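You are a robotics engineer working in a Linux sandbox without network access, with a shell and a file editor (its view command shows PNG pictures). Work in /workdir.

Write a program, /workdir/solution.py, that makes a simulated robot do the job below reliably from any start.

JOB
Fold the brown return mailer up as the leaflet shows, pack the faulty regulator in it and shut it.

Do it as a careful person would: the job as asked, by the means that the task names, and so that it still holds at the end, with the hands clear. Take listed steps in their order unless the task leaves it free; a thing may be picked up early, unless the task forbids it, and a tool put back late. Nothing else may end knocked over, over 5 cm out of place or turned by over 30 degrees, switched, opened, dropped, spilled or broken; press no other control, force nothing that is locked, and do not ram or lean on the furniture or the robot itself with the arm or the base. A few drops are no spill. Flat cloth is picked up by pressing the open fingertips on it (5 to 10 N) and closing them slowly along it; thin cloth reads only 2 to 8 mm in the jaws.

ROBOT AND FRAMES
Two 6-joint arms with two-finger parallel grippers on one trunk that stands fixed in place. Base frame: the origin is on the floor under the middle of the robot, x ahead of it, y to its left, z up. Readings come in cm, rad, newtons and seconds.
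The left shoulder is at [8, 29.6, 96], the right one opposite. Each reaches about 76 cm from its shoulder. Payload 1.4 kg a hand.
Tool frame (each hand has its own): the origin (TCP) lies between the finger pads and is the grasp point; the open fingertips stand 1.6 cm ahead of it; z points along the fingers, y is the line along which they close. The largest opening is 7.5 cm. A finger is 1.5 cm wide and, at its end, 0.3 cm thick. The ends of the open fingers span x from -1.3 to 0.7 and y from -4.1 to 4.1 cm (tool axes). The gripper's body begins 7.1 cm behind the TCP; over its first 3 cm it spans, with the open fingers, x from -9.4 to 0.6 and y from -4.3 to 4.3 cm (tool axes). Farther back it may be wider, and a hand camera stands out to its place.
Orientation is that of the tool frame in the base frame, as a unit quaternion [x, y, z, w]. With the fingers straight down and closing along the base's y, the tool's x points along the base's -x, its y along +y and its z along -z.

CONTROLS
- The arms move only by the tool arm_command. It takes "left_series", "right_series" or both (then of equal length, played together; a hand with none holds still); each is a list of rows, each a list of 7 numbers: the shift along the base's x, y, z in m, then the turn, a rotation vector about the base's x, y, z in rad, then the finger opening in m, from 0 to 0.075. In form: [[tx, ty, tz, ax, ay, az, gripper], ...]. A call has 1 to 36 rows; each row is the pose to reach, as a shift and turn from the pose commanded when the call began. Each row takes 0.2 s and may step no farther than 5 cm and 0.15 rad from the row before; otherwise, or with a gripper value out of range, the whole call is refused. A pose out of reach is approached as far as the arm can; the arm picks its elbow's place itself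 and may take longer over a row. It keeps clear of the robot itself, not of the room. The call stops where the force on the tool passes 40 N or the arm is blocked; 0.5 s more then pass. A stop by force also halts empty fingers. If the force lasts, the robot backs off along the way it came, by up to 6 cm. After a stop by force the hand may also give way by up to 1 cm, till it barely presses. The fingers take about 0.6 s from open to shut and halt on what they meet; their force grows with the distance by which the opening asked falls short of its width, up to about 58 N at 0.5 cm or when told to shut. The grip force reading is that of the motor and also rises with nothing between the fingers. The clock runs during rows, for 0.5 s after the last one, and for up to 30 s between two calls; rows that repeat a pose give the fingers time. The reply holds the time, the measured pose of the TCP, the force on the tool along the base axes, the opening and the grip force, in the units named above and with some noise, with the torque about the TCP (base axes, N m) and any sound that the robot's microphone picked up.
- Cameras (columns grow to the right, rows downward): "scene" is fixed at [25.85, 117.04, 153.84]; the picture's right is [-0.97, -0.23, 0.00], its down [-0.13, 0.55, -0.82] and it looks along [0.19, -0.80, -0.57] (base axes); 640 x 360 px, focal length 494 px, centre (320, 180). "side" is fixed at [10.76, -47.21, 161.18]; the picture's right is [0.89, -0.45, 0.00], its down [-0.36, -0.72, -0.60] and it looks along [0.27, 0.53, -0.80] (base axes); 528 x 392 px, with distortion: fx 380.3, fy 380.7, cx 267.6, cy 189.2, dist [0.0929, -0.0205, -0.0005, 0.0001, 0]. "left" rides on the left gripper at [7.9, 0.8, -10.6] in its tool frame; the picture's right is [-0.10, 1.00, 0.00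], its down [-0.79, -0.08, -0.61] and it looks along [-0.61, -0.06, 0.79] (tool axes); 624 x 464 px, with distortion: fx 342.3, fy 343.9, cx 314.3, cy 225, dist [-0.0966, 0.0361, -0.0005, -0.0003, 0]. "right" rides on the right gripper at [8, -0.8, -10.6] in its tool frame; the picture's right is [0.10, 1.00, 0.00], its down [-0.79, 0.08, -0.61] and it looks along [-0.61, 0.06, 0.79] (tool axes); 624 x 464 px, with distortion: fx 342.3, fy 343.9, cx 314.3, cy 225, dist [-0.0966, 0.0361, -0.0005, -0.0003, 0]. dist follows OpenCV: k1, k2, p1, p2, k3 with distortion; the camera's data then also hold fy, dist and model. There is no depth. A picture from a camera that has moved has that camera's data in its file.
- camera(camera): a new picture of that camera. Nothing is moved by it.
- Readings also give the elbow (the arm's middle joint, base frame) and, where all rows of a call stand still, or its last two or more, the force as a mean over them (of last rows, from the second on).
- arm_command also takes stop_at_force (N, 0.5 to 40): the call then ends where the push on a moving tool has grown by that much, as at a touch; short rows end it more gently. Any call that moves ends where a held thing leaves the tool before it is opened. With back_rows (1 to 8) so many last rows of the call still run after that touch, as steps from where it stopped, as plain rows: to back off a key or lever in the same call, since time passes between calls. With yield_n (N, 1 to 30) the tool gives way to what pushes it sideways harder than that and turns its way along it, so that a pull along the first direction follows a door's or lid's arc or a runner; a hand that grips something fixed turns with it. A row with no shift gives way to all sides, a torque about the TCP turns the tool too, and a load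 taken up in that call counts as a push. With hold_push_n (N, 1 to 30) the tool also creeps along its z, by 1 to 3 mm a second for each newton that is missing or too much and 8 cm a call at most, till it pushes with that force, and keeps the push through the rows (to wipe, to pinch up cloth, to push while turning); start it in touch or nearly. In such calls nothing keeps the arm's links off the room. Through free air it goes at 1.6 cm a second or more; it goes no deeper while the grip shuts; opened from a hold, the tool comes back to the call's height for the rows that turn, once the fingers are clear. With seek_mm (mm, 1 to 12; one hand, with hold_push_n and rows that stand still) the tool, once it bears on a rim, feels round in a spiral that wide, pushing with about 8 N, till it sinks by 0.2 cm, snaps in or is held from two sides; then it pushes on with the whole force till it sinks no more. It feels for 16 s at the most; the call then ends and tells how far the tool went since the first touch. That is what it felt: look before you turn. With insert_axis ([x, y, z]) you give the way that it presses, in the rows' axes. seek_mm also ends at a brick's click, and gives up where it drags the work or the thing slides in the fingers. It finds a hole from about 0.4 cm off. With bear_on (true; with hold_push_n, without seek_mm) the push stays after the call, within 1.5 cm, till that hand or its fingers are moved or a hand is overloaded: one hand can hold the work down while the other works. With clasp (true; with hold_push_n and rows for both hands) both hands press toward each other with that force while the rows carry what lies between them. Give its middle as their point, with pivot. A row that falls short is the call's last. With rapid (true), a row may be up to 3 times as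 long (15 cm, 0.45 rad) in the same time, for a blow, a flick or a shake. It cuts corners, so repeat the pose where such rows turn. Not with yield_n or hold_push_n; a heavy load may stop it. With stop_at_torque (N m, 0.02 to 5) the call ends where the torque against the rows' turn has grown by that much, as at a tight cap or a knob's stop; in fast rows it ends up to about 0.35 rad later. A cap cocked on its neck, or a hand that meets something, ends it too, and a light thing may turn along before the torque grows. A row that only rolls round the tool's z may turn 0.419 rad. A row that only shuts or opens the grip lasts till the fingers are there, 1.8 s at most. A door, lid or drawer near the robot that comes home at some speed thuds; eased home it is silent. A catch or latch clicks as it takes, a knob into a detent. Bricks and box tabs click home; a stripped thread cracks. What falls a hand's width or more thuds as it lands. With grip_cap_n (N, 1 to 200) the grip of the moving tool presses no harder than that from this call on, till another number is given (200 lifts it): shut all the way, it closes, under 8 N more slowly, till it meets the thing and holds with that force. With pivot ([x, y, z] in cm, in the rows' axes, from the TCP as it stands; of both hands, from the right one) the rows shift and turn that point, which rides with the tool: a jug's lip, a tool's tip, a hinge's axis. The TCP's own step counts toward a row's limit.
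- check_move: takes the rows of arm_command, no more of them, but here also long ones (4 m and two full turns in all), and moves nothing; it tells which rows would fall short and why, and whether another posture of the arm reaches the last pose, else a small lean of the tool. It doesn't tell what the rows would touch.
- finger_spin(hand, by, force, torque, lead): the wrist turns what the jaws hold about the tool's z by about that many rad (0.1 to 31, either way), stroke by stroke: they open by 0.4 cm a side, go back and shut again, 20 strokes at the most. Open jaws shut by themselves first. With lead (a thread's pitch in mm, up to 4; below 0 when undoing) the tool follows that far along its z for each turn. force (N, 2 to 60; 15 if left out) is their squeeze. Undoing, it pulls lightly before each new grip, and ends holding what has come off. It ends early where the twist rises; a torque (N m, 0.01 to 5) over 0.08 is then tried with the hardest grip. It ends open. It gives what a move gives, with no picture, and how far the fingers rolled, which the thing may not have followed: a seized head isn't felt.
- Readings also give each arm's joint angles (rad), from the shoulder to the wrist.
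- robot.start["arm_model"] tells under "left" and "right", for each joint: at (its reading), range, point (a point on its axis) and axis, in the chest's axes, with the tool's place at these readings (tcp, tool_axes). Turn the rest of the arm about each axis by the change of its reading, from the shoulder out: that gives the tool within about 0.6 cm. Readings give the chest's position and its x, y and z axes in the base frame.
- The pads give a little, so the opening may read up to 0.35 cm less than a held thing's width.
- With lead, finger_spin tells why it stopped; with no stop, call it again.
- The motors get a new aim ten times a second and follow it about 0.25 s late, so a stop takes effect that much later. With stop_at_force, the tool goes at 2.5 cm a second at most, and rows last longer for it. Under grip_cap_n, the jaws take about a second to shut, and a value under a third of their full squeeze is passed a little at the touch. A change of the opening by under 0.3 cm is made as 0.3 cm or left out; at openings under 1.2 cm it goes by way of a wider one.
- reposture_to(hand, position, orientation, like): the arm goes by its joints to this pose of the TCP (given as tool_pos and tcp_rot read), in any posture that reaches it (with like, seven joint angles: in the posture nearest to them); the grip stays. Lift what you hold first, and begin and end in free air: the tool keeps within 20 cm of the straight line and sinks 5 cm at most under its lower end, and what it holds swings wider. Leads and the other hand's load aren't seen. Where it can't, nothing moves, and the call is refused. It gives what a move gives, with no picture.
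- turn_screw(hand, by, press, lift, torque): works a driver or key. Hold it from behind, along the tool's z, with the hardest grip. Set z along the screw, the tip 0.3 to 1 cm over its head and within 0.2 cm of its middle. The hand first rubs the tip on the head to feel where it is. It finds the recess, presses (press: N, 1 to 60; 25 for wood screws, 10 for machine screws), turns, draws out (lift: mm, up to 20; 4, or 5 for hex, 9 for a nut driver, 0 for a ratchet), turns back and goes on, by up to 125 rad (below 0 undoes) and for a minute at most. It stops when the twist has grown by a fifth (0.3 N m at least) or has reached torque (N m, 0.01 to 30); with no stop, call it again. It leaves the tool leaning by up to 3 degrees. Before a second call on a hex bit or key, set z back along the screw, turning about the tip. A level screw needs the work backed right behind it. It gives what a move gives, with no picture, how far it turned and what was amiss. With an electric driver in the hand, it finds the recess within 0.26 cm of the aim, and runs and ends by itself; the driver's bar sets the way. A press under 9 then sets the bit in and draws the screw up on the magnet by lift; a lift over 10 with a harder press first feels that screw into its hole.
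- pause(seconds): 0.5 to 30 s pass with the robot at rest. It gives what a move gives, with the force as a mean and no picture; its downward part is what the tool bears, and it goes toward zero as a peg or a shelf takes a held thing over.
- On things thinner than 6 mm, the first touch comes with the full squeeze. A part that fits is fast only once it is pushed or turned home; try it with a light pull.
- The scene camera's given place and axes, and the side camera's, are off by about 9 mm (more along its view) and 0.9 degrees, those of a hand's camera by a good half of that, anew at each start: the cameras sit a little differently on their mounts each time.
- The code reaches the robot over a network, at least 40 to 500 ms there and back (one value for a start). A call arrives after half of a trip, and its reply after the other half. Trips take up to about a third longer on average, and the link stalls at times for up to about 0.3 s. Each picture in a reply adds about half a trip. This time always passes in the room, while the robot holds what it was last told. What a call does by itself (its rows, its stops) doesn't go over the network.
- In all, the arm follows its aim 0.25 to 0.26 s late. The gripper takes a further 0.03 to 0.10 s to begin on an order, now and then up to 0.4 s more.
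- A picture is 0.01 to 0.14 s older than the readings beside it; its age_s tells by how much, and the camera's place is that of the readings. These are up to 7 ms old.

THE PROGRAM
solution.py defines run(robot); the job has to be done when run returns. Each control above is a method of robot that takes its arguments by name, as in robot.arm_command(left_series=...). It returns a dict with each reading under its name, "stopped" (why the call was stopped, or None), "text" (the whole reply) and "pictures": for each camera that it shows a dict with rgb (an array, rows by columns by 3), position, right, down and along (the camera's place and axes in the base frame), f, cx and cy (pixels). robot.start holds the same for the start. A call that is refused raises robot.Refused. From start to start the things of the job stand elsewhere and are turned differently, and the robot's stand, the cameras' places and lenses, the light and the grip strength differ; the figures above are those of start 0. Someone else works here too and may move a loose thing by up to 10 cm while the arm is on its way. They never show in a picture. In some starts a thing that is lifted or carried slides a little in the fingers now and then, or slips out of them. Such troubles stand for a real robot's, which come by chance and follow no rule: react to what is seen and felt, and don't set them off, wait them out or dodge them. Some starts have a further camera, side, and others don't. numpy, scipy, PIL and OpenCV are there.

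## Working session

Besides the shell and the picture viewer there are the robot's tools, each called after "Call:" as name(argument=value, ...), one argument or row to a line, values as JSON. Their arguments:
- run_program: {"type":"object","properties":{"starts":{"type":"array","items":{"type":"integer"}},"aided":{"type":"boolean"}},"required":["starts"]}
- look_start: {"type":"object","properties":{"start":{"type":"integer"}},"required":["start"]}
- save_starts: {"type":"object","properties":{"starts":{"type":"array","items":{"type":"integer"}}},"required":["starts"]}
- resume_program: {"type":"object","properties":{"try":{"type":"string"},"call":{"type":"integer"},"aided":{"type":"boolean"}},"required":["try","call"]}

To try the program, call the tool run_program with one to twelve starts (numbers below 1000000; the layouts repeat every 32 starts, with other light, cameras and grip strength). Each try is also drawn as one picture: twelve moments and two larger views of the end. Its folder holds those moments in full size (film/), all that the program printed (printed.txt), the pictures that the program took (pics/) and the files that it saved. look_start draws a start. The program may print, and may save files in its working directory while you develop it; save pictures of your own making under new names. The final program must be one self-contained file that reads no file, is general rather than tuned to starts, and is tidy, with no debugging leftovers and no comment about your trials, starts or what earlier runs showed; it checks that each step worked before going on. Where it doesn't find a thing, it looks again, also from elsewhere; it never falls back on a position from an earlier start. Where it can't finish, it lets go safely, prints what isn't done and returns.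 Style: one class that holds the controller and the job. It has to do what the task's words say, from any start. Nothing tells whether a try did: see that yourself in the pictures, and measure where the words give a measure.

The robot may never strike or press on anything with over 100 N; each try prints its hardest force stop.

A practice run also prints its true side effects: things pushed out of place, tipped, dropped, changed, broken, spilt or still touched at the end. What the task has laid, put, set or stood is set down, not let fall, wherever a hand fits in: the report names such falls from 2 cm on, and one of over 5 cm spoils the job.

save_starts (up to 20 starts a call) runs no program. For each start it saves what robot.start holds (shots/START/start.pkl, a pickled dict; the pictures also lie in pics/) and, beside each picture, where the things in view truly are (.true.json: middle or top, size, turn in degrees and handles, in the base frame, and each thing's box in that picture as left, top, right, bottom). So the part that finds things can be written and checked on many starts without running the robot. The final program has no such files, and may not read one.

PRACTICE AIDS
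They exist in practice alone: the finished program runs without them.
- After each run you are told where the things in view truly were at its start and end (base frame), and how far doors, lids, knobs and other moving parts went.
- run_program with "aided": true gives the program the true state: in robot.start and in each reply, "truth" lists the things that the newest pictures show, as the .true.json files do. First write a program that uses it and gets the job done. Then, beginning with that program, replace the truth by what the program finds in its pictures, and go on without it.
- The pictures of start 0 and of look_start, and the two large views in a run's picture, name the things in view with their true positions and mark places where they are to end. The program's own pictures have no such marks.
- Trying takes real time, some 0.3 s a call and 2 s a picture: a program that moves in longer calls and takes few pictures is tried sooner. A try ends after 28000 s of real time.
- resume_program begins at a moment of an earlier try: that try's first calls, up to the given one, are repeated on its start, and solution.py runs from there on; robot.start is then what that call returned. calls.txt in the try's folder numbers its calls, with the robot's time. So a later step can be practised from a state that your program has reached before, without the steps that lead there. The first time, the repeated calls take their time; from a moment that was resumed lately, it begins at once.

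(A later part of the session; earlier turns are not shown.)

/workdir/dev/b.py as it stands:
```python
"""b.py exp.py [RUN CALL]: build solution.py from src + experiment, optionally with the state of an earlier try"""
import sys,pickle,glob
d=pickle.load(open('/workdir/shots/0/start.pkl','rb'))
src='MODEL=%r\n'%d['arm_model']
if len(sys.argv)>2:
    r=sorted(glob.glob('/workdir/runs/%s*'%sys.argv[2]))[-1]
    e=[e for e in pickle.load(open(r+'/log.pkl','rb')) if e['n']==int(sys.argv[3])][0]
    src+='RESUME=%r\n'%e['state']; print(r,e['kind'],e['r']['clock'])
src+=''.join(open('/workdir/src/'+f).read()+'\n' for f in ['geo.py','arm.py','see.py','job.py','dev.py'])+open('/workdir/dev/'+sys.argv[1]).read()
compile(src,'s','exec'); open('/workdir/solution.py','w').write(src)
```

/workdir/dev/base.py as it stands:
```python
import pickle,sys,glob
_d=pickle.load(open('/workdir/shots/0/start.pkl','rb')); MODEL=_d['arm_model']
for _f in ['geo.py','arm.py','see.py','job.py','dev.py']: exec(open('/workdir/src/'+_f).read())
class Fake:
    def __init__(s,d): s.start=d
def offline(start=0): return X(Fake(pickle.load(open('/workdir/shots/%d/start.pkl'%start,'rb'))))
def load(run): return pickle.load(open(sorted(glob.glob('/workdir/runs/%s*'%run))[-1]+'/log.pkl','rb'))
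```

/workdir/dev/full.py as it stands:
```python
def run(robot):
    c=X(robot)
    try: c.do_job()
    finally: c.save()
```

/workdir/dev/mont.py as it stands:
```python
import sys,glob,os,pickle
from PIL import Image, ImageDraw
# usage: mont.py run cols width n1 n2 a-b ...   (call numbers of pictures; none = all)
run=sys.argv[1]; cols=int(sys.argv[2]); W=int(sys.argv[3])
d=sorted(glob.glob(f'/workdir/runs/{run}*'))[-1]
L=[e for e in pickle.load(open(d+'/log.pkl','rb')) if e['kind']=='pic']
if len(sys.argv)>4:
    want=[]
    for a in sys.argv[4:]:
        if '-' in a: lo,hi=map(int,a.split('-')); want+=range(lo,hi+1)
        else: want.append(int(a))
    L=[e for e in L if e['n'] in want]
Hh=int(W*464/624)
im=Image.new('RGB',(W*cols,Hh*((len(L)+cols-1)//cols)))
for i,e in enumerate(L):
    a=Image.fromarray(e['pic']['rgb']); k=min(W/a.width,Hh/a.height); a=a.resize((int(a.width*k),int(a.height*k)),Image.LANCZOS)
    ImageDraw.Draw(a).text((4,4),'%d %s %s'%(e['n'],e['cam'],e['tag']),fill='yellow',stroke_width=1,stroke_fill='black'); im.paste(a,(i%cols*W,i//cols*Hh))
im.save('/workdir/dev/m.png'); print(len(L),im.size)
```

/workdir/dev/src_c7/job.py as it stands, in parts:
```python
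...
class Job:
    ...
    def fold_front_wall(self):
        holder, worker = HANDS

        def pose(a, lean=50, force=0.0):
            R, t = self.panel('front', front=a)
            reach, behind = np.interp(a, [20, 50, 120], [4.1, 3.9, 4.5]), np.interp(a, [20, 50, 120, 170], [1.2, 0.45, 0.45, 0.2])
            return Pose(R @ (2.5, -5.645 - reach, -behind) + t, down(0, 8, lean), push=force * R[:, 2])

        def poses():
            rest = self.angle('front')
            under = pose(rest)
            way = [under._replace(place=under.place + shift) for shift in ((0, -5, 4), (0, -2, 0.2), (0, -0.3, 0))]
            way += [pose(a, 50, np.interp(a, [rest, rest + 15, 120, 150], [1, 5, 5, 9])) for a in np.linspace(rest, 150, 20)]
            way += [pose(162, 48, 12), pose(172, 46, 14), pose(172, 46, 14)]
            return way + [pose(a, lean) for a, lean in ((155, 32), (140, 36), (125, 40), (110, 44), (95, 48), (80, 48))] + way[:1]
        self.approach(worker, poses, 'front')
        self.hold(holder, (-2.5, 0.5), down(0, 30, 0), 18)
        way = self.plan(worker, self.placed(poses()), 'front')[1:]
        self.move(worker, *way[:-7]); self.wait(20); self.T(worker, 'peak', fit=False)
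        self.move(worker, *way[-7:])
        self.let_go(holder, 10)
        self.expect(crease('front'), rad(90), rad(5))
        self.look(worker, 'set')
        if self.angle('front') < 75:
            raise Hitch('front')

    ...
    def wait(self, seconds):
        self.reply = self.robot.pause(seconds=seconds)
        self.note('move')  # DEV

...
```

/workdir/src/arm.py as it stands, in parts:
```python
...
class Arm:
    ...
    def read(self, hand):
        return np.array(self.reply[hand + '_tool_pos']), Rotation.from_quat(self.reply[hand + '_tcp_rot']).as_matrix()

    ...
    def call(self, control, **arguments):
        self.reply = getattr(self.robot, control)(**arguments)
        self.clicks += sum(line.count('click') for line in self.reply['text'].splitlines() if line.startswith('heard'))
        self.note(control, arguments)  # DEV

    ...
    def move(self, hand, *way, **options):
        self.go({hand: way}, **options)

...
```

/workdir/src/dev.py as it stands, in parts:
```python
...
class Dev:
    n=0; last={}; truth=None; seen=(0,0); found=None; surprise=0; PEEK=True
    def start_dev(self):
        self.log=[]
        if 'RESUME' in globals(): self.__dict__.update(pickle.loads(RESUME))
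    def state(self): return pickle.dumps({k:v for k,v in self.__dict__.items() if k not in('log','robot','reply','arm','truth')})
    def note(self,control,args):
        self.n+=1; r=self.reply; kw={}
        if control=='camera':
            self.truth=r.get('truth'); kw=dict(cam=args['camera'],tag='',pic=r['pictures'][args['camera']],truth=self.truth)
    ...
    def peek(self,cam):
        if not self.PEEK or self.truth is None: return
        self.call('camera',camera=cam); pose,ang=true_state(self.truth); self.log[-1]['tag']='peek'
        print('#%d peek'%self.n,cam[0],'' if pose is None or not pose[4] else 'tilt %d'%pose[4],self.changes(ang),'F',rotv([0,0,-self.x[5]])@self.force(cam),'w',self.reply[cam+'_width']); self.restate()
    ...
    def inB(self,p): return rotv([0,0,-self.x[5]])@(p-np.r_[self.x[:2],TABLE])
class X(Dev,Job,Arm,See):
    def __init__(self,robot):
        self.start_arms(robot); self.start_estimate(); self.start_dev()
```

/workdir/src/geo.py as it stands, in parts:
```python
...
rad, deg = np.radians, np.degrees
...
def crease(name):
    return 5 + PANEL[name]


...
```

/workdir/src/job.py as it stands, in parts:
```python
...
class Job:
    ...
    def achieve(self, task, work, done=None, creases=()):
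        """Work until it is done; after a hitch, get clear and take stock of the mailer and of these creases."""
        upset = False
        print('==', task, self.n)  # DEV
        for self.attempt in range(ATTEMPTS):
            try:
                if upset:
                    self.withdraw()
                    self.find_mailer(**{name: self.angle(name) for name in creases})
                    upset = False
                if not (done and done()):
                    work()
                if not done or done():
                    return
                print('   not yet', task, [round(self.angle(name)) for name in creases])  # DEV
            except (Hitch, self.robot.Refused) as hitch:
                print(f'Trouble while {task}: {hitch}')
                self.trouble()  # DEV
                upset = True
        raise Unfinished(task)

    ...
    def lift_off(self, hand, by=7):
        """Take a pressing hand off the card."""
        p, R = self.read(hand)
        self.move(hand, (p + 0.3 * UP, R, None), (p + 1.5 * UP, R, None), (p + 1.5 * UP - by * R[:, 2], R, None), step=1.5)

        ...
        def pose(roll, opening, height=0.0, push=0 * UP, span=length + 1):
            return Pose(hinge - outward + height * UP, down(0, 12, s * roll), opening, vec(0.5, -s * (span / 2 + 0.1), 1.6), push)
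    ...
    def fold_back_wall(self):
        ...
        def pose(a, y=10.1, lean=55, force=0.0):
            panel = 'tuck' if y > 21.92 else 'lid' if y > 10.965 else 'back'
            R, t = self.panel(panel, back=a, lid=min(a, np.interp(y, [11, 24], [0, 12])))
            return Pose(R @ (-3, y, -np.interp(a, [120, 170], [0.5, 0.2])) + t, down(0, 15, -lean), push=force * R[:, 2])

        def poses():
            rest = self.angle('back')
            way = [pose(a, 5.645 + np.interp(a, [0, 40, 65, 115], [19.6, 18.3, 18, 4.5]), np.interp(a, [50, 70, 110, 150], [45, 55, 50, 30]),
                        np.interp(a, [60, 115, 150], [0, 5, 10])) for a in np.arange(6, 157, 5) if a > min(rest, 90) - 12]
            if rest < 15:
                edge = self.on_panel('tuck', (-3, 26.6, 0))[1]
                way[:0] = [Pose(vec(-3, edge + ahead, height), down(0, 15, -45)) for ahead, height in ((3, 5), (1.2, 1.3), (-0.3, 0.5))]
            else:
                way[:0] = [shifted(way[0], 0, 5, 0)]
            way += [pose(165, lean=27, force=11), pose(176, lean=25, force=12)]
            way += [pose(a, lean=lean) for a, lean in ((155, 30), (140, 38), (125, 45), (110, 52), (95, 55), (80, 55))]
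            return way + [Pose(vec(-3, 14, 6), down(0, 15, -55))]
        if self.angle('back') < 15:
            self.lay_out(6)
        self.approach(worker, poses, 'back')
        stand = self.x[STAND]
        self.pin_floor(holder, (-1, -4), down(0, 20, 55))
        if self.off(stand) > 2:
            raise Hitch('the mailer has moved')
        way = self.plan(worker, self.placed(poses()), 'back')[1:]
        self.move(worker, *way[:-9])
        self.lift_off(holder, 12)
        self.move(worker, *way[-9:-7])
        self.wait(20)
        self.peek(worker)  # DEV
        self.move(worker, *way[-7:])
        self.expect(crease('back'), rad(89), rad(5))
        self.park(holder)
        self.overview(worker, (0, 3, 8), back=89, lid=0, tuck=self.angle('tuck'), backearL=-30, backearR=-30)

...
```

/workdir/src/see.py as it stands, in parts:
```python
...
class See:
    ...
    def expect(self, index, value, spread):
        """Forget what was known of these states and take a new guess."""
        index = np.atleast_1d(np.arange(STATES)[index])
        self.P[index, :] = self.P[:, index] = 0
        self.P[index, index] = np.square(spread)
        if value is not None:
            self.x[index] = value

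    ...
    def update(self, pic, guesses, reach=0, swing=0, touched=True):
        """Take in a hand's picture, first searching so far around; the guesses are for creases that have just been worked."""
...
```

Call:
run_program(
  starts=[21],
  aided=true,
)

```text
start 21: the program crashed; ended at 6 s after 3 calls; force stops 0; side effects: none; picture: runs/059_start21/film.png
truly, at the start (base frame, cm): brown return mailer middle [44.0, 16.5, 74.1], turned -2.0 degrees; faulty regulator middle [47.3, -27.8, 76.0], turned 5.0 degrees; brown return mailer inside top [44.0, 16.9, 74.3], turned -2.0 degrees; brown return mailer left front ear middle [32.3, 8.6, 74.1], turned to -0.0 degrees (shut 90.0, open 0.0); brown return mailer front wall middle [43.8, 8.2, 74.1], turned to 0.0 degrees (shut 90.0, open 0.0); brown return mailer left lid wing middle [34.3, 33.3, 74.1], turned to 0.0 degrees (shut 90.0, open 0.0); regulator tray middle [46.9, -27.8, 74.7], turned 5.0 degrees; brown return mailer left outer wall middle [32.0, 16.8, 74.1], turned to -0.0 degrees (shut 90.0, open 0.0); brown return mailer left wall top middle [29.0, 16.9, 74.1], turned to 0.0 degrees (shut 90.0, open 0.0); brown return mailer tuck flap middle [44.6, 40.7, 74.1], turned to -0.0 degrees (shut 90.0, open 0.0); brown return mailer left inner wall middle [26.1, 17.0, 74.1], turned to 0.0 degrees (shut 90.0, open 0.0); brown return mailer left back ear middle [32.8, 25.0, 74.1], turned to 0.0 degrees (shut 90.0, open 0.0); brown return mailer right front ear middle [55.2, 8.0, 74.1], turned to -0.0 degrees (shut 90.0, open 0.0); brown return mailer lid middle [44.4, 32.9, 74.1], turned to -0.0 degrees (shut 90.0, open 0.0); brown return mailer back wall middle [44.2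, 24.8, 74.1], turned to -0.0 degrees (shut 90.0, open 0.0); brown return mailer right outer wall middle [56.0, 16.2, 74.1], turned to -0.0 degrees (shut 90.0, open 0.0)
truly, at the end (base frame, cm): brown return mailer middle [44.0, 16.5, 74.1], turned -2.0 degrees; faulty regulator middle [47.3, -27.8, 76.0], turned 5.0 degrees; brown return mailer inside top [44.0, 16.9, 74.3], turned -2.0 degrees; brown return mailer left back ear middle [32.8, 25.0, 74.1], turned to 0.0 degrees (shut 90.0, open 0.0); brown return mailer left outer wall middle [32.0, 16.8, 74.1], turned to -0.0 degrees (shut 90.0, open 0.0); brown return mailer left front ear middle [32.3, 8.6, 74.1], turned to -0.0 degrees (shut 90.0, open 0.0); brown return mailer left wall top middle [29.0, 16.9, 74.1], turned to 0.0 degrees (shut 90.0, open 0.0); brown return mailer back wall middle [44.2, 24.8, 74.1], turned to -0.0 degrees (shut 90.0, open 0.0); brown return mailer left lid wing middle [34.3, 33.3, 74.1], turned to 0.0 degrees (shut 90.0, open 0.0); brown return mailer left inner wall middle [26.1, 17.0, 74.1], turned to 0.0 degrees (shut 90.0, open 0.0); brown return mailer front wall middle [43.8, 8.2, 74.1], turned to 0.0 degrees (shut 90.0, open 0.0); brown return mailer lid middle [44.4, 32.9, 74.1], turned to -0.0 degrees (shut 90.0, open 0.0); regulator tray middle [46.9, -27.8, 74.7], turned 5.0 degrees; brown return mailer tuck flap middle [44.6, 40.7, 74.1], turned to -0.0 degrees (shut 90.0, open 0.0); brown return mailer right back ear middle [55.7, 24.4, 74.1], turned to 0.0 degrees (shut 90.0, open 0.0); brown return mailer right lid wing middle [54.6, 32.8, 74.1], turned to 0.0 degrees (shut 90.0, open 0.0)
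truly, parts that move: brown return mailer left front ear turns from 90 (shut) to 0 (open) degrees: -0 at the start, -0 to -0 on the way, -0 at the end; brown return mailer front wall turns from 90 (shut) to 0 (open) degrees: 0 at the start, 0 to 0 on the way, 0 at the end; brown return mailer left lid wing turns from 90 (shut) to 0 (open) degrees: 0 at the start, 0 to 0 on the way, 0 at the end; brown return mailer left outer wall turns from 90 (shut) to 0 (open) degrees: -0 at the start, -0 to -0 on the way, -0 at the end; brown return mailer left wall top turns from 90 (shut) to 0 (open) degrees: 0 at the start, 0 to 0 on the way, 0 at the end; brown return mailer tuck flap turns from 90 (shut) to 0 (open) degrees: -0 at the start, -0 to -0 on the way, -0 at the end; brown return mailer left inner wall turns from 90 (shut) to 0 (open) degrees: 0 at the start, 0 to 0 on the way, 0 at the end; brown return mailer left back ear turns from 90 (shut) to 0 (open) degrees: 0 at the start, 0 to 0 on the way, 0 at the end
== finding the blank and the regulator 0
  start [44.  16.5  0. ] 0.9260547071103459
Traceback (most recent call last):
  File "solution.py", line 1667, in run
    try: c.do_job()
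         ~~~~~~~~^^
  File "solution.py", line 870, in do_job
    self.achieve('finding the blank and the regulator', self.survey)
    ~~~~~~~~~~~~^^^^^^^^^^^^^^^^^^^^^^^^^^^^^^^^^^^^^^^^^^^^^^^^^^^^
  File "solution.py", line 906, in achieve
    work()
    ~~~~^^
  File "solution.py", line 974, in survey
    self.find_mailer()
    ~~~~~~~~~~~~~~~~^^
  File "solution.py", line 988, in find_mailer
    pic = self.look_from_afar(hand, vec(*place, TABLE + 2), 38)
  File "solution.py", line 806, in look_from_afar
    return self.picture(hand)
           ~~~~~~~~~~~~^^^^^^
  File "solution.py", line 786, in picture
    return self.develop(camera, self.reply['pictures'][camera])
           ~~~~~~~~~~~~^^^^^^^^^^^^^^^^^^^^^^^^^^^^^^^^^^^^^^^^
  File "solution.py", line 569, in develop
    view, pixels = self.view(pic)[0], lattice(np.arange(4, height, 8), np.arange(4, width, 8))[:, ::-1]
                   ~~~~~~~~~^^^^^
  File "solution.py", line 549, in view
    (R, t), (p0, R0), (p1, R1) = given_view(pic), self.read(hand), self.tool(hand, x)
                                                  ~~~~~~~~~^^^^^^
  File "solution.py", line 270, in read
    return np.array(self.reply[hand + '_tool_pos']), Rotation.from_quat(self.reply[hand + '_tcp_rot']).as_matrix()
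                    ~~~~~~~~~~^^^^^^^^^^^^^^^^^^^^
KeyError: 'left_tool_pos'
```

```bash
cd /workdir; sed -i 's/self.reply = getattr(self.robot, control)(\*\*arguments)/self.reply = {**self.reply, **getattr(self.robot, control)(**arguments)}/' src/arm.py; python3 dev/b.py full.py
```

```text
(no output)
```

Call:
run_program(
  starts=[21],
  aided=true,
)

```text
start 21: the program ran to its end; ended at 580 s after 238 calls; force stops 1, the hardest at 40 N; side effects: none; picture: runs/060_start21/film.png
truly, at the start (base frame, cm): brown return mailer middle [44.0, 16.5, 74.1], turned -2.0 degrees; faulty regulator middle [47.3, -27.8, 76.0], turned 5.0 degrees; brown return mailer inside top [44.0, 16.9, 74.3], turned -2.0 degrees; brown return mailer left front ear middle [32.3, 8.6, 74.1], turned to -0.0 degrees (shut 90.0, open 0.0); brown return mailer front wall middle [43.8, 8.2, 74.1], turned to 0.0 degrees (shut 90.0, open 0.0); brown return mailer left lid wing middle [34.3, 33.3, 74.1], turned to 0.0 degrees (shut 90.0, open 0.0); regulator tray middle [46.9, -27.8, 74.7], turned 5.0 degrees; brown return mailer left outer wall middle [32.0, 16.8, 74.1], turned to -0.0 degrees (shut 90.0, open 0.0); brown return mailer left wall top middle [29.0, 16.9, 74.1], turned to 0.0 degrees (shut 90.0, open 0.0); brown return mailer tuck flap middle [44.6, 40.7, 74.1], turned to -0.0 degrees (shut 90.0, open 0.0); brown return mailer left inner wall middle [26.1, 17.0, 74.1], turned to 0.0 degrees (shut 90.0, open 0.0); brown return mailer left back ear middle [32.8, 25.0, 74.1], turned to 0.0 degrees (shut 90.0, open 0.0); brown return mailer right front ear middle [55.2, 8.0, 74.1], turned to -0.0 degrees (shut 90.0, open 0.0); brown return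 mailer lid middle [44.4, 32.9, 74.1], turned to -0.0 degrees (shut 90.0, open 0.0); brown return mailer back wall middle [44.2, 24.8, 74.1], turned to -0.0 degrees (shut 90.0, open 0.0); brown return mailer right outer wall middle [56.0, 16.2, 74.1], turned to -0.0 degrees (shut 90.0, open 0.0)
truly, at the end (base frame, cm): brown return mailer middle [36.1, -38.0, 75.0], turned -30.0 degrees; faulty regulator middle [47.3, -27.8, 76.0], turned 5.0 degrees; brown return mailer inside top [36.3, -37.7, 75.2], turned -30.0 degrees; brown return mailer tuck flap middle [42.0, -28.0, 93.2], turned to 16.1 degrees (shut 90.0, open 0.0); brown return mailer lid middle [40.9, -29.9, 85.8], turned to -0.9 degrees (shut 90.0, open 0.0); brown return mailer left lid wing middle [32.2, -24.7, 85.9], turned to 0.4 degrees (shut 90.0, open 0.0); brown return mailer front wall middle [32.0, -45.1, 74.3], turned to 11.6 degrees (shut 90.0, open 0.0); brown return mailer back wall middle [39.4, -32.4, 78.2], turned to 61.8 degrees (shut 90.0, open 0.0); brown return mailer right lid wing middle [49.6, -35.0, 85.9], turned to 0.2 degrees (shut 90.0, open 0.0); brown return mailer left front ear middle [22.1, -39.2, 74.4], turned to 0.2 degrees (shut 90.0, open 0.0); brown return mailer left outer wall middle [25.8, -31.9, 74.9], turned to -0.4 degrees (shut 90.0, open 0.0); brown return mailer left back ear middle [29.8, -26.2, 77.9], turned to -12.0 degrees (shut 90.0, open 0.0); brown return mailer left wall top middle [23.2, -30.4, 74.9], turned to -0.0 degrees (shut 90.0, open 0.0); brown return mailer right front ear middle [41.9, -50.8, 74.3], turned to -0.0 degrees (shut 90.0, open 0.0); brown return mailer left inner wall middle [20.7, -28.9, 74.9], turned to -0.0 degrees (shut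 90.0, open 0.0); brown return mailer right outer wall middle [46.5, -44.1, 75.0], turned to 0.2 degrees (shut 90.0, open 0.0)
truly, parts that move: brown return mailer left front ear turns from 90 (shut) to 0 (open) degrees: -0 at the start, -0 to 0.2 on the way, 0.2 at the end; brown return mailer front wall turns from 90 (shut) to 0 (open) degrees: 0 at the start, 0 to 14.7 on the way, 11.6 at the end; brown return mailer left lid wing turns from 90 (shut) to 0 (open) degrees: 0 at the start, 0 to 0.4 on the way, 0.4 at the end; brown return mailer left outer wall turns from 90 (shut) to 0 (open) degrees: -0 at the start, -0.4 to 1 on the way, -0.4 at the end; brown return mailer left wall top turns from 90 (shut) to 0 (open) degrees: 0 at the start, 0 to 0 on the way, -0 at the end; brown return mailer tuck flap turns from 90 (shut) to 0 (open) degrees: -0 at the start, -0 to 20.8 on the way, 16.1 at the end; brown return mailer left inner wall turns from 90 (shut) to 0 (open) degrees: 0 at the start, 0 to 0 on the way, -0 at the end; brown return mailer left back ear turns from 90 (shut) to 0 (open) degrees: 0 at the start, -28.3 to 0.1 on the way, -12 at the end
(40.9 15.8 3) err(4.8 53.8 32.6) t8  | back!(62)=89 backearL!(-12)=-30 backearR!(-12)=-30 0/382 s0 f0.10
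#174 r (40.9 15.8 3) err(4.8 53.8 32.6) t8  | back!(62)=89 backearL!(-12)=-30 backearR!(-12)=-30 0/382 s0 f0.09
#177 l (40.9 15.8 3) err(4.8 53.8 32.6) t8  | back!(62)=89 backearL!(-12)=-30 0/382 s0 f0.12
#180 l (40.9 15.8 3) err(4.8 53.8 32.6) t8  | back!(62)=89 backearL!(-12)=-30 0/382 s0 f0.13
#183 r (40.9 15.8 3) err(4.8 53.8 32.6) t8  | back=89 0/382 s0 f0.09
#186 l (40.9 15.8 3) err(4.8 53.8 32.6) t8  | back!(62)=89 backearL!(-12)=-30 0/382 s0 f0.14
#189 r (40.9 15.8 3) err(4.8 53.8 32.6) t8  | back!(62)=89 backearL!(-12)=-30 backearR!(-12)=-30 0/382 s0 f0.10
Trouble while folding the crease "back": the mailer is not to be seen
   at #190 find_mailer
#192 l (40.9 15.8 3) err(4.8 53.8 32.6) t8  | back!(62)=89 backearL!(-12)=-30 0/382 s0 f0.11
#195 r (40.9 15.8 3) err(4.8 53.8 32.6) t8  | back!(62)=89 backearL!(-12)=-30 0/382 s0 f0.08
#198 r (40.9 15.8 3) err(4.8 53.8 32.6) t8  | back!(62)=89 backearL!(-12)=-30 backearR!(-12)=-30 0/382 s0 f0.13
#201 l (40.9 15.8 3) err(4.8 53.8 32.6) t8  | back!(62)=89 backearL!(-12)=-30 0/62 s0 f0.11
#204 r (40.9 15.8 3) err(4.8 53.8 32.6) t8  | back!(62)=89 backearL!(-12)=-30 backearR!(-12)=-30 0/62 s0 f0.12
#207 l (40.9 15.8 3) err(4.8 53.8 32.6) t8  | back!(62)=89 backearL!(-12)=-30 0/404 s0 f0.12
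#210 l (40.9 15.8 3) err(4.8 53.8 32.6) t8  | back!(62)=89 backearL!(-12)=-30 0/404 s0 f0.11
#213 r (40.9 15.8 3) err(4.8 53.8 32.6) t8  | back=89 backearL!(-12)=-30 0/404 s0 f0.07
#216 r (40.9 15.8 3) err(4.8 53.8 32.6) t8  | back!(62)=89 backearL!(-12)=-30 backearR!(-12)=-30 0/404 s0 f0.09
#219 l (40.9 15.8 3) err(4.8 53.8 32.6) t8  | back!(62)=89 backearL!(-12)=-30 backearR!(-12)=-30 0/404 s0 f0.09
#222 r (40.9 15.8 3) err(4.8 53.8 32.6) t8  | back!(62)=89 backearL!(-12)=-30 backearR!(-12)=-30 0/404 s0 f0.09
#225 l (40.9 15.8 3) err(4.8 53.8 32.6) t8  | back!(62)=89 backearL!(-12)=-30 0/404 s0 f0.12
#228 l (40.9 15.8 3) err(4.8 53.8 32.6) t8  | back!(62)=89 backearL!(-12)=-30 0/404 s0 f0.13
#231 r (40.9 15.8 3) err(4.8 53.8 32.6) t8  | back=89 0/404 s0 f0.08
#234 l (40.9 15.8 3) err(4.8 53.8 32.6) t8  | back!(62)=89 backearL!(-12)=-30 0/404 s0 f0.12
#237 r (40.9 15.8 3) err(4.8 53.8 32.6) t8  | back!(62)=89 backearL!(-12)=-30 backearR!(-12)=-30 0/404 s0 f0.10
Trouble while folding the crease "back": the mailer is not to be seen
   at #238 find_mailer
Not done: folding the crease "back", and all that comes after it.
```

```bash
cd /workdir; head -48 runs/060*/printed.txt | cut -c1-200; cat dev/st.py
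```

```text
== finding the blank and the regulator 0
  start [44.  16.5  0. ] 0.9260547071103459
#3 l (43.4 16.7 1) err(-0.6 0.2 2.5)  |  1077/71 s2 f0.46
#6 l (43.2 16.8 1) err(-0.8 0.3 2.5)  |  1201/69 s1 f0.62
#8 l (43.2 16.6 0) err(-0.8 0.1 1.7)  |  1629/12 s1 f0.56
#10 l (43.3 16.5 -1) err(-0.7 -0.0 1.2)  |  1646/18 s2 f0.46
#14 r (43.5 16.9 -0) err(-0.5 0.4 1.5)  |  1050/57 s7 f0.74
#16 r (43.5 16.8 -0) err(-0.5 0.3 1.5)  |  1669/7 s3 f0.52
#18 r (43.4 17.0 -1) err(-0.6 0.5 0.8)  |  1599/23 s12 f0.39
#23 reg [  46.6   -27.19 -173.08] [1.23 1.97] ([47.3, -27.8, 76.0], 5.0, 0)
== laying the blank out 24
  goal [39.5  15.    0.05] [42.   11.   -1.47] edge 22.5
  drag [-4.12 -2.15  4.09] [38.69 34.12] [32.32 10.22]
#27 r (43.5 17.1 -1) err(-0.5 0.6 0.9)  |  1263/23 s1 
#33 l (40.6 15.6 2) err(-0.7 0.4 1.1)  |  1429/13 s1 f0.59
== measuring the arms against the blank 33
#35 l (40.5 15.5 2) err(-0.8 0.3 1.0)  |  1206/10 s1 f0.63
#37 l (40.7 15.6 2) err(-0.6 0.4 1.2)  |  1624/8 s3 f0.54
#39 l (40.7 15.6 2) err(-0.6 0.4 0.9)  |  1591/6 s3 f0.42
#41 l (40.6 15.6 2) err(-0.7 0.4 1.0)  |  1646/6 s3 f0.45
#44 r (40.6 15.7 2) err(-0.7 0.5 1.0)  |  1031/10 s2 f0.73
#46 r (40.7 15.8 2) err(-0.6 0.6 1.3)  |  1498/18 s9 f0.70
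#48 r (40.7 15.9 2) err(-0.6 0.7 1.0)  |  1280/30 s7 f0.42
#50 r (40.7 15.9 2) err(-0.6 0.7 1.0)  |  1626/16 s1 f0.62
== folding the crease "front" 51
  goal [39.5  15.    0.05] [42.   11.   -1.47] edge 22.5
#53 l (40.6 15.9 2) err(-0.7 0.7 1.1)  |  1604/14 s2 
  #55 ['stopped in row 1 (left hand): the force on the tool passed its limit at 40 N (the readings are from after the ']
Trouble while folding the crease "front": stopped in row 1 (left hand): the force on the tool passed its limit at 40 N (the readings are from after the stop); the commanded pose is now the measured on
   at #55 <lambda>>peel>move>go
#60 l (40.6 16.0 2) err(-0.7 0.9 1.2)  | front=-1 1036/7 s0 f0.65
  goal [39.5  15.    0.05] [42.   11.   -1.47] edge 22.5
#63 l (40.5 15.9 2) err(-0.8 0.8 1.2)  |  1627/16 s1 
#67 peek l  front 15 F [ 1.77 -3.28 16.6 ] w 5.06
#69 l (40.5 16.1 3) err(-0.8 0.6 1.4)  | front=14 1264/9 s2 
== folding the crease "tuck" 69
  goal [39.5  15.    0.05] [42.   11.   -1.47] edge 22.5
#71 l (40.7 16.2 2) err(-0.6 0.7 0.6)  |  1529/35 s4 
#75 peek l  tuck 21 F [ 2.   -0.06 12.6 ] w 4.21
#77 l (40.9 15.9 2) err(-0.5 0.9 0.6)  | tuck=20 1297/8 s2 
== folding the crease "back" 77
  goal [39.5  15.    0.05] [42.   11.   -1.47] edge 22.5
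#79 l (40.8 15.6 2) err(-0.6 0.6 0.5)  |  532/0 s5 
#82 r (40.9 15.8 3) err(-0.5 0.8 1.1)  |  618/0 s3 
#89 peek l tilt 20 front 12 back 75 backearL -16 backearR -16 F [-1.42  3.97  7.7 ] w 0.0
#93 l (40.9 15.8 3) err(9.1 56.2 36.6) t56 back 68 | back!(68)=89 lid=0 tuck=21 backearL!(-16)=-30 backearR!(-16)=-30 618/0 s3 f0.04
Trouble while folding the crease "back": the mailer is not as expected
   at #93 <lambda>>fold_back_wall>overview
exec(open('/workdir/dev/base.py').read())
L=load(sys.argv[1]); c=offline(21)
for n in map(int,sys.argv[2:]):
    e=[e for e in L if e['n']==n][0]; c.__dict__.update(pickle.loads(e['state'])); c.reply=e['r']; B=rotv([0,0,-c.x[5]])
    for h in HANDS:
        p,R=c.tool(h); print(n,h,'tip',c.inB(p+R@TIP),'z',B@R[:,2],'x',B@R[:,0],'F',B@c.force(h),'w',e['r'][h+'_width'],e['r'][h+'_grip_force'])
```

```bash
cd /workdir; python3 dev/st.py 060 54 55 64 65 66 84 85 86 87 88 90; cat runs/060*/calls.txt | sed -n 78,93p | cut -c1-150; ls runs/060*/film; python3 dev/mont.py 060 3 500 79 82 89
```

```text
54 left tip [-3.75 -8.33 -0.09] z [ 0.19  0.04 -0.98] x [-0.98  0.01 -0.19] F [ 0.41 -2.32 24.3 ] w 7.18 0.0
54 right tip [-12.33 -57.17  21.03] z [ 0.25 -0.06 -0.97] x [-0.94  0.23 -0.26] F [ 0.28 -0.41  0.4 ] w 7.5 0.0
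55 left tip [-3.53 -8.19  0.18] z [ 0.19  0.04 -0.98] x [-0.98  0.01 -0.19] F [ 1.04 -1.54  5.8 ] w 5.93 4.2
55 right tip [-12.34 -57.19  21.03] z [ 0.25 -0.06 -0.97] x [-0.94  0.24 -0.26] F [-0.9  -0.06  0.2 ] w 7.5 0.0
64 left tip [-3.58 -8.35 -0.13] z [ 0.2   0.04 -0.98] x [-0.98  0.   -0.2 ] F [-1.04 -0.96 25.7 ] w 7.39 0.0
64 right tip [-12.39 -57.09  21.03] z [ 0.25 -0.06 -0.97] x [-0.94  0.24 -0.26] F [ 0.08 -0.4  -0.5 ] w 7.5 0.0
65 left tip [-3.53 -8.2  -0.12] z [ 0.2   0.04 -0.98] x [-0.98  0.01 -0.2 ] F [-2.69  0.21 26.  ] w 5.98 12.8
65 right tip [-12.39 -57.09  21.03] z [ 0.25 -0.06 -0.97] x [-0.94  0.24 -0.26] F [ 0.18 -0.61 -0.5 ] w 7.5 0.1
66 left tip [-3.68 -6.35  1.84] z [ 0.21 -0.71 -0.68] x [-0.98 -0.16 -0.13] F [ 1.77 -3.28 16.6 ] w 5.06 0.0
66 right tip [-12.39 -57.09  21.03] z [ 0.25 -0.06 -0.97] x [-0.94  0.24 -0.26] F [ 0.69 -0.33  0.1 ] w 7.5 0.2
84 left tip [-2.56 29.67  4.92] z [ 0.26 -0.68 -0.68] x [-0.96 -0.18 -0.19] F [-0.02 -0.4   0.  ] w 0.0 43.1
84 right tip [-1.38 -4.26 -0.17] z [ 0.34  0.73 -0.6 ] x [-0.94  0.27 -0.21] F [-0.36 -1.39 14.1 ] w 0.0 37.5
85 left tip [-3.15  1.28  2.77] z [ 0.25 -0.51 -0.82] x [-0.97 -0.13 -0.21] F [-1.63 10.58 20.5 ] w 0.0 42.9
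85 right tip [-1.35 -4.28 -0.22] z [ 0.34  0.73 -0.6 ] x [-0.94  0.27 -0.21] F [ 1.15 -1.25 13.2 ] w 0.0 38.8
86 left tip [-3.48  1.5   2.04] z [ 0.24 -0.49 -0.84] x [-0.97 -0.12 -0.21] F [-0.78  0.54  2.7 ] w 0.0 42.9
86 right tip [ -5.49 -12.77   8.25] z [ 0.35  0.72 -0.6 ] x [-0.94  0.28 -0.21] F [ 3.    2.27 -2.6 ] w 0.0 38.7
87 left tip [-3.94  1.9   0.15] z [ 0.23 -0.38 -0.9 ] x [-0.97 -0.1  -0.21] F [-0.54  5.73  8.5 ] w 0.0 43.4
87 right tip [ -5.51 -12.84   8.24] z [ 0.35  0.72 -0.6 ] x [-0.94  0.28 -0.21] F [ 1.83  2.92 -3.8 ] w 0.0 38.6
88 left tip [-3.96  1.88  0.15] z [ 0.23 -0.38 -0.9 ] x [-0.97 -0.1  -0.21] F [-1.42  3.97  7.7 ] w 0.0 43.1
88 right tip [ -5.53 -12.87   8.26] z [ 0.35  0.72 -0.6 ] x [-0.94  0.28 -0.21] F [ 0.85  1.16 -1.5 ] w 0.0 38.5
90 left tip [-2.91 14.06  6.04] z [ 0.27 -0.79 -0.55] x [-0.96 -0.22 -0.15] F [-2.55 -3.19  1.7 ] w 0.0 43.0
90 right tip [ -5.56 -12.84   8.27] z [ 0.35  0.72 -0.6 ] x [-0.94  0.28 -0.21] F [ 1.37  1.64 -2.4 ] w 0.0 39.1
78 155.3 s arm_command
79 155.4 s camera
80 159.9 s arm_command
81 160.7 s reposture_to
82 160.8 s camera
83 162.5 s arm_command
84 165.6 s arm_command
85 173.9 s arm_command
86 177.1 s arm_command
87 178.1 s arm_command
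88 198.7 s pause
89 198.8 s camera
90 201.8 s arm_command
91 205.0 s arm_command
92 208.1 s arm_command
93 208.2 s camera
00_0s.png
01_28s.png
02_52s.png
03_78s.png
04_107s.png
05_144s.png
06_177s.png
07_240s.png
08_303s.png
09_378s.png
10_474s.png
11_580s.png
3 (1500, 371)
```

View /workdir/dev/m.png

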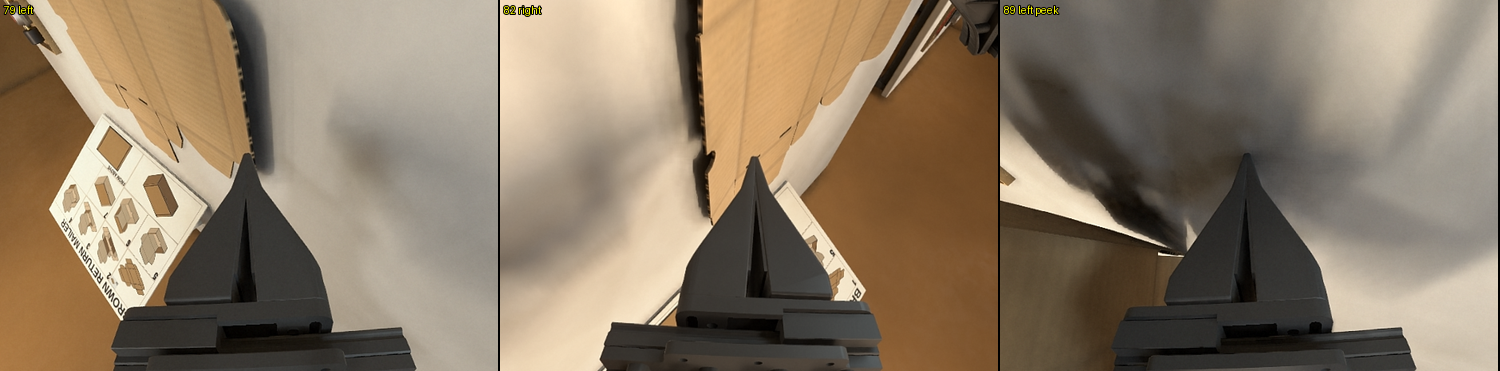

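```bash
cd /workdir; python3 - <<'EOF'
p='/workdir/src/job.py'; s=open(p).read()
s=s.replace("""            way += [pose(165, lean=27, force=11), pose(176, lean=25, force=12)]
            way += [pose(a, lean=lean) for a, lean in ((155, 30), (140, 38), (125, 45), (110, 52), (95, 55), (80, 55))]""","""            way += [pose(a, lean=lean) for a, lean in ((148, 33), (138, 39), (125, 45), (110, 52), (95, 55), (80, 55))]""")
s=s.replace("""        self.move(worker, *way[:-9])
        self.lift_off(holder, 12)
        self.move(worker, *way[-9:-7])
        self.wait(20)
        self.peek(worker)  # DEV
        self.move(worker, *way[-7:])
        self.expect(crease('back'), rad(89), rad(5))
""","""        self.move(worker, *way[:-7])
        self.wait(25)
        self.peek(worker)  # DEV
        self.move(worker, *way[-7:])
        self.expect(crease('back'), rad(89), rad(5))
        self.lift_off(holder)
""")
open(p,'w').write(s)
p='/workdir/src/dev.py'; s=open(p).read()
s=s.replace("""class X(""","""    def achieve(self,task,work,done=None,creases=()):
        self.stage_count=getattr(self,'stage_count',0)+1
        if self.stage_count<self.stage: return
        self.stage=self.stage_count
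        Job.achieve(self,task,work,done,creases)
class X(""")
s=s.replace("n=0; last={}","n=0; stage=0; last={}")
s=s.replace("""        if 'RESUME' in globals(): self.__dict__.update(pickle.loads(RESUME))""","""        if 'RESUME' in globals():
            self.__dict__.update(pickle.loads(RESUME)); self.stage_count=0; self.truth=[]; self.stage=globals().get('STAGE',self.stage)""")
open(p,'w').write(s)
p='/workdir/src/job.py'; s=open(p).read()
s=s.replace("print('==', task, self.n)","print('==', self.stage, task, self.n)")
open(p,'w').write(s)
p='/workdir/dev/b.py'; s=open(p).read()
s=s.replace("src+=''.join(","if len(sys.argv)>4: src+='STAGE=%s\\n'%sys.argv[4]\nsrc+=''.join(")
open(p,'w').write(s)
EOF
python3 dev/b.py full.py 060 77 6
```

```text
/workdir/runs/060_start21 pic 150.5
```

Call:
resume_program(
  try="060_start21",
  call=77,
  aided=true,
)

```text
start 21: the program ran to its end; ended at 483 s after 124 calls; force stops 1, the hardest at 40 N; side effects: none; picture: runs/061_start21/film.png
truly, at the start (base frame, cm): brown return mailer middle [44.0, 16.5, 74.1], turned -2.0 degrees; faulty regulator middle [47.3, -27.8, 76.0], turned 5.0 degrees; brown return mailer inside top [44.0, 16.9, 74.3], turned -2.0 degrees; brown return mailer left front ear middle [32.3, 8.6, 74.1], turned to -0.0 degrees (shut 90.0, open 0.0); brown return mailer front wall middle [43.8, 8.2, 74.1], turned to 0.0 degrees (shut 90.0, open 0.0); brown return mailer left lid wing middle [34.3, 33.3, 74.1], turned to 0.0 degrees (shut 90.0, open 0.0); regulator tray middle [46.9, -27.8, 74.7], turned 5.0 degrees; brown return mailer left outer wall middle [32.0, 16.8, 74.1], turned to -0.0 degrees (shut 90.0, open 0.0); brown return mailer left wall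 top middle [29.0, 16.9, 74.1], turned to 0.0 degrees (shut 90.0, open 0.0); brown return mailer tuck flap middle [44.6, 40.7, 74.1], turned to -0.0 degrees (shut 90.0, open 0.0); brown return mailer left inner wall middle [26.1, 17.0, 74.1], turned to 0.0 degrees (shut 90.0, open 0.0); brown return mailer left back ear middle [32.8, 25.0, 74.1], turned to 0.0 degrees (shut 90.0, open 0.0); brown return mailer right front ear middle [55.2, 8.0, 74.1], turned to -0.0 degrees (shut 90.0, open 0.0); brown return mailer lid middle [44.4, 32.9, 74.1], turned to -0.0 degrees (shut 90.0, open 0.0); brown return mailer back wall middle [44.2, 24.8, 74.1], turned to -0.0 degrees (shut 90.0, open 0.0); brown return mailer right outer wall middle [56.0, 16.2, 74.1], turned to -0.0 degrees (shut 90.0, open 0.0)
truly, at the end (base frame, cm): brown return mailer middle [39.8, -40.3, 80.0], turned 16.0 degrees; faulty regulator middle [47.3, -27.8, 76.0], turned 6.0 degrees; brown return mailer inside top [39.7, -40.0, 79.8], turned 16.0 degrees; brown return mailer left front ear middle [30.0, -47.9, 86.6], turned to 0.4 degrees (shut 90.0, open 0.0); brown return mailer front wall middle [41.0, -44.7, 86.9], turned to 14.7 degrees (shut 90.0, open 0.0); brown return mailer left outer wall middle [28.3, -43.7, 79.9], turned to -0.0 degrees (shut 90.0, open 0.0); brown return mailer left wall top middle [25.5, -44.5, 79.8], turned to 0.6 degrees (shut 90.0, open 0.0); brown return mailer left inner wall middle [22.6, -45.3, 79.8], turned to 0.8 degrees (shut 90.0, open 0.0); brown return mailer left lid wing middle [26.3, -30.1, 79.6], turned to 0.4 degrees (shut 90.0, open 0.0); brown return mailer left back ear middle [27.3, -37.6, 75.7], turned to -18.6 degrees (shut 90.0, open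 0.0); brown return mailer back wall middle [38.2, -34.6, 76.6], turned to 74.4 degrees (shut 90.0, open 0.0); brown return mailer lid middle [36.1, -27.4, 79.7], turned to -0.4 degrees (shut 90.0, open 0.0); brown return mailer right front ear middle [52.0, -41.5, 86.9], turned to -0.0 degrees (shut 90.0, open 0.0); brown return mailer tuck flap middle [34.3, -21.3, 83.7], turned to 33.5 degrees (shut 90.0, open 0.0); brown return mailer right outer wall middle [51.4, -37.0, 80.2], turned to 0.2 degrees (shut 90.0, open 0.0); brown return mailer right lid wing middle [45.8, -24.5, 79.9], turned to -0.0 degrees (shut 90.0, open 0.0)
truly, parts that move: brown return mailer left front ear turns from 90 (shut) to 0 (open) degrees: -0 at the start, -0 to 0.4 on the way, 0.4 at the end; brown return mailer front wall turns from 90 (shut) to 0 (open) degrees: 0 at the start, 0 to 14.7 on the way, 14.7 at the end; brown return mailer left lid wing turns from 90 (shut) to 0 (open) degrees: 0 at the start, 0 to 0.4 on the way, 0.4 at the end; brown return mailer left outer wall turns from 90 (shut) to 0 (open) degrees: -0 at the start, -0 to 1.1 on the way, -0 at the end; brown return mailer left wall top turns from 90 (shut) to 0 (open) degrees: 0 at the start, 0 to 0.6 on the way, 0.6 at the end; brown return mailer tuck flap turns from 90 (shut) to 0 (open) degrees: -0 at the start, -0 to 33.5 on the way, 33.5 at the end; brown return mailer left inner wall turns from 90 (shut) to 0 (open) degrees: 0 at the start, 0 to 0.8 on the way, 0.8 at the end; brown return mailer left back ear turns from 90 (shut) to 0 (open) degrees: 0 at the start, -49.4 to 0.1 on the way, -18.6 at the end
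olding the crease "front" 153
#155 r (40.9 15.8 3) err(1.1 56.1 -13.5) t52 back 74 tuck 34 backearL -19 backearR -18 | back!(74)=89 tuck!(34)=21 backearL!(-19)=-30 backearR!(-18)=-30 0/568 s2 f0.06
Trouble while folding the crease "front": the mailer is not as expected
   at #155 <lambda>>raise_front_wall>approach>look
#158 l (40.9 15.8 3) err(1.1 56.1 -13.5) t52  | front=14 back!(74)=89 tuck!(34)=21 backearL!(-19)=-30 0/568 s2 f0.11
#161 r (40.9 15.8 3) err(1.1 56.1 -13.5) t52  | front=14 tuck!(34)=21 0/568 s2 f0.07
#164 r (40.9 15.8 3) err(1.1 56.1 -13.5) t52  | front=14 back!(74)=89 tuck!(34)=21 backearL!(-19)=-30 backearR!(-18)=-30 0/568 s2 f0.13
#167 l (40.9 15.8 3) err(1.1 56.1 -13.5) t52  | front=14 back!(74)=89 tuck!(34)=21 backearL!(-19)=-30 0/19 s0 f0.11
#170 r (40.9 15.8 3) err(1.1 56.1 -13.5) t52  | back!(74)=89 tuck!(34)=21 backearL!(-19)=-30 backearR!(-18)=-30 0/574 s3 f0.06
Trouble while folding the crease "front": the mailer is not as expected
   at #170 <lambda>>raise_front_wall>approach>look
#173 l (40.9 15.8 3) err(1.1 56.1 -13.5) t52  | front=14 back!(74)=89 tuck!(34)=21 backearL!(-19)=-30 0/574 s3 f0.09
#176 r (40.9 15.8 3) err(1.1 56.1 -13.5) t52  | front=14 tuck!(34)=21 0/574 s3 f0.08
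#179 r (40.9 15.8 3) err(1.1 56.1 -13.5) t52  | front=14 back!(74)=89 tuck!(34)=21 backearL!(-19)=-30 backearR!(-18)=-30 0/574 s3 f0.14
#182 l (40.9 15.8 3) err(1.1 56.1 -13.5) t52  | front=14 back!(74)=89 tuck!(34)=21 backearL!(-19)=-30 0/22 s0 f0.11
#185 r (40.9 15.8 3) err(1.1 56.1 -13.5) t52  | back!(74)=89 tuck!(34)=21 backearL!(-19)=-30 backearR!(-18)=-30 0/559 s2 f0.06
Trouble while folding the crease "front": the mailer is not as expected
   at #185 <lambda>>raise_front_wall>approach>look
#188 l (40.9 15.8 3) err(1.1 56.1 -13.5) t52  | front=14 back!(74)=89 tuck!(34)=21 backearL!(-19)=-30 0/559 s2 f0.06
#191 r (40.9 15.8 3) err(1.1 56.1 -13.5) t52  | front=14 tuck!(34)=21 0/559 s2 f0.08
#194 r (40.9 15.8 3) err(1.1 56.1 -13.5) t52  | front=14 back!(74)=89 tuck!(34)=21 backearL!(-19)=-30 backearR!(-18)=-30 0/559 s2 f0.13
#197 l (40.9 15.8 3) err(1.1 56.1 -13.5) t52  | front=14 back!(74)=89 tuck!(34)=21 backearL!(-19)=-30 0/19 s0 f0.11
#200 r (40.9 15.8 3) err(1.1 56.1 -13.5) t52  | back!(74)=89 tuck!(34)=21 backearL!(-19)=-30 backearR!(-18)=-30 0/573 s2 f0.07
Trouble while folding the crease "front": the mailer is not as expected
   at #200 <lambda>>raise_front_wall>approach>look
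Not done: folding the crease "front", and all that comes after it.
```

```bash
cd /workdir; head -22 runs/061*/printed.txt | cut -c1-200; python3 dev/st.py 061 84 85 86 88 89 90
```

```text
== 6 folding the crease "back" 77
  goal [39.5  15.    0.05] [42.   11.   -1.47] edge 22.5
#79 l (40.8 15.5 2) err(-0.6 0.5 0.5)  |  527/2 s6 
#82 r (40.9 15.8 3) err(-0.5 0.8 1.0)  |  611/1 s3 
#87 peek l  back 152 lid -11 tuck 13 backearL -49 backearR -49 F [-0.34  3.72 12.4 ] w 0.0
#92 l (40.9 15.8 3) err(9.7 55.7 25.5) t55 back 80 lid -0 backearL -27 backearR -27 | back!(80)=89 lid=0 tuck=21 backearL=-30 backearR=-30 611/1 s3 f0.01
Trouble while folding the crease "back": the mailer is not as expected
   at #92 <lambda>>fold_back_wall>overview
#95 l (40.9 15.8 3) err(9.7 55.7 25.5) t55  | back!(80)=89 611/1 s3 f0.09
#98 r (40.9 15.8 3) err(3.8 52.2 11.5) t5 back 75 tuck 16 backearL -23 | back!(75)=89 backearL!(-23)=-30 611/1 s3 f0.08
#101 r (40.9 15.8 3) err(3.8 52.2 11.5) t5 backearR -21 | back!(75)=89 backearL!(-23)=-30 backearR!(-21)=-30 611/1 s3 f0.14
#104 l (40.9 15.8 3) err(3.8 52.2 11.5) t5  | back!(75)=89 backearL!(-23)=-30 0/51 s0 f0.08
#107 r (40.9 15.8 3) err(3.8 52.2 11.5) t5  | back!(75)=89 backearL!(-23)=-30 backearR!(-21)=-30 0/51 s0 f0.13
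#110 l (40.9 15.8 3) err(3.8 52.2 11.5) t5  | back!(75)=89 backearL!(-23)=-30 0/399 s0 f0.12
#113 l (40.9 15.8 3) err(3.8 52.2 11.5) t5  | back!(75)=89 backearL!(-23)=-30 0/399 s0 f0.12
#116 r (40.9 15.8 3) err(3.8 52.2 11.5) t5  | back!(75)=89 backearL!(-23)=-30 0/399 s0 f0.07
#119 r (40.9 15.8 3) err(3.8 52.2 11.5) t5  | back!(75)=89 backearL!(-23)=-30 backearR!(-21)=-30 0/399 s0 f0.09
#122 l (40.9 15.8 3) err(3.8 52.2 11.5) t5  | back!(75)=89 backearL!(-23)=-30 backearR!(-21)=-30 0/399 s0 f0.10
#125 r (40.9 15.8 3) err(3.8 52.2 11.5) t5  | back!(75)=89 backearL!(-23)=-30 backearR!(-21)=-30 0/399 s0 f0.09
#128 l (40.9 15.8 3) err(3.8 52.2 11.5) t5  | back!(75)=89 backearL!(-23)=-30 0/399 s0 f0.12
#131 l (40.9 15.8 3) err(3.8 52.2 11.5) t5  | back!(75)=89 backearL!(-23)=-30 0/399 s0 f0.14
#134 r (40.9 15.8 3) err(3.8 52.2 11.5) t5  | back=89 0/399 s0 f0.10
84 left tip [-2.66 29.61  4.91] z [ 0.26 -0.68 -0.68] x [-0.97 -0.18 -0.19] F [ 0.43  0.58 -0.2 ] w 0.0 43.6
84 right tip [-1.26 -4.29 -0.21] z [ 0.34  0.73 -0.6 ] x [-0.94  0.27 -0.2 ] F [-0.94 -3.16 16.5 ] w 0.0 38.0
85 left tip [-3.15  1.29  2.79] z [ 0.26 -0.51 -0.82] x [-0.97 -0.13 -0.22] F [-0.89  9.45 18.9 ] w 0.0 43.3
85 right tip [-1.24 -4.3  -0.25] z [ 0.34  0.73 -0.6 ] x [-0.94  0.27 -0.21] F [ 0.48 -2.72 14.  ] w 0.0 38.3
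86 left tip [-3.11  1.17  2.58] z [ 0.26 -0.51 -0.82] x [-0.97 -0.13 -0.22] F [-0.34  3.72 12.4 ] w 0.0 43.4
86 right tip [-1.24 -4.31 -0.24] z [ 0.34  0.73 -0.6 ] x [-0.94  0.27 -0.2 ] F [-0.14 -3.1  14.1 ] w 0.0 38.3
88 left tip [-2.97 14.29  6.11] z [ 0.26 -0.79 -0.56] x [-0.97 -0.21 -0.15] F [-3.14 -3.07  2.4 ] w 0.0 43.3
88 right tip [-1.25 -4.3  -0.24] z [ 0.34  0.73 -0.6 ] x [-0.94  0.27 -0.2 ] F [ 0.54 -3.63 13.9 ] w 0.0 38.4
89 left tip [-2.95 14.29  6.11] z [ 0.26 -0.79 -0.56] x [-0.97 -0.21 -0.15] F [-1.7  -2.33  1.7 ] w 0.0 43.1
89 right tip [-3.65 -9.22  5.26] z [ 0.34  0.72 -0.6 ] x [-0.94  0.28 -0.2 ] F [ 3.22  2.76 -3.9 ] w 0.0 38.3
90 left tip [-2.94 14.3   6.11] z [ 0.26 -0.79 -0.56] x [-0.97 -0.21 -0.15] F [-0.87 -1.56  0.9 ] w 0.0 42.8
90 right tip [-12.69 -56.98  21.02] z [ 0.27 -0.06 -0.96] x [-0.93  0.24 -0.28] F [ 2.92 -1.93  2.3 ] w 0.0 39.0
```

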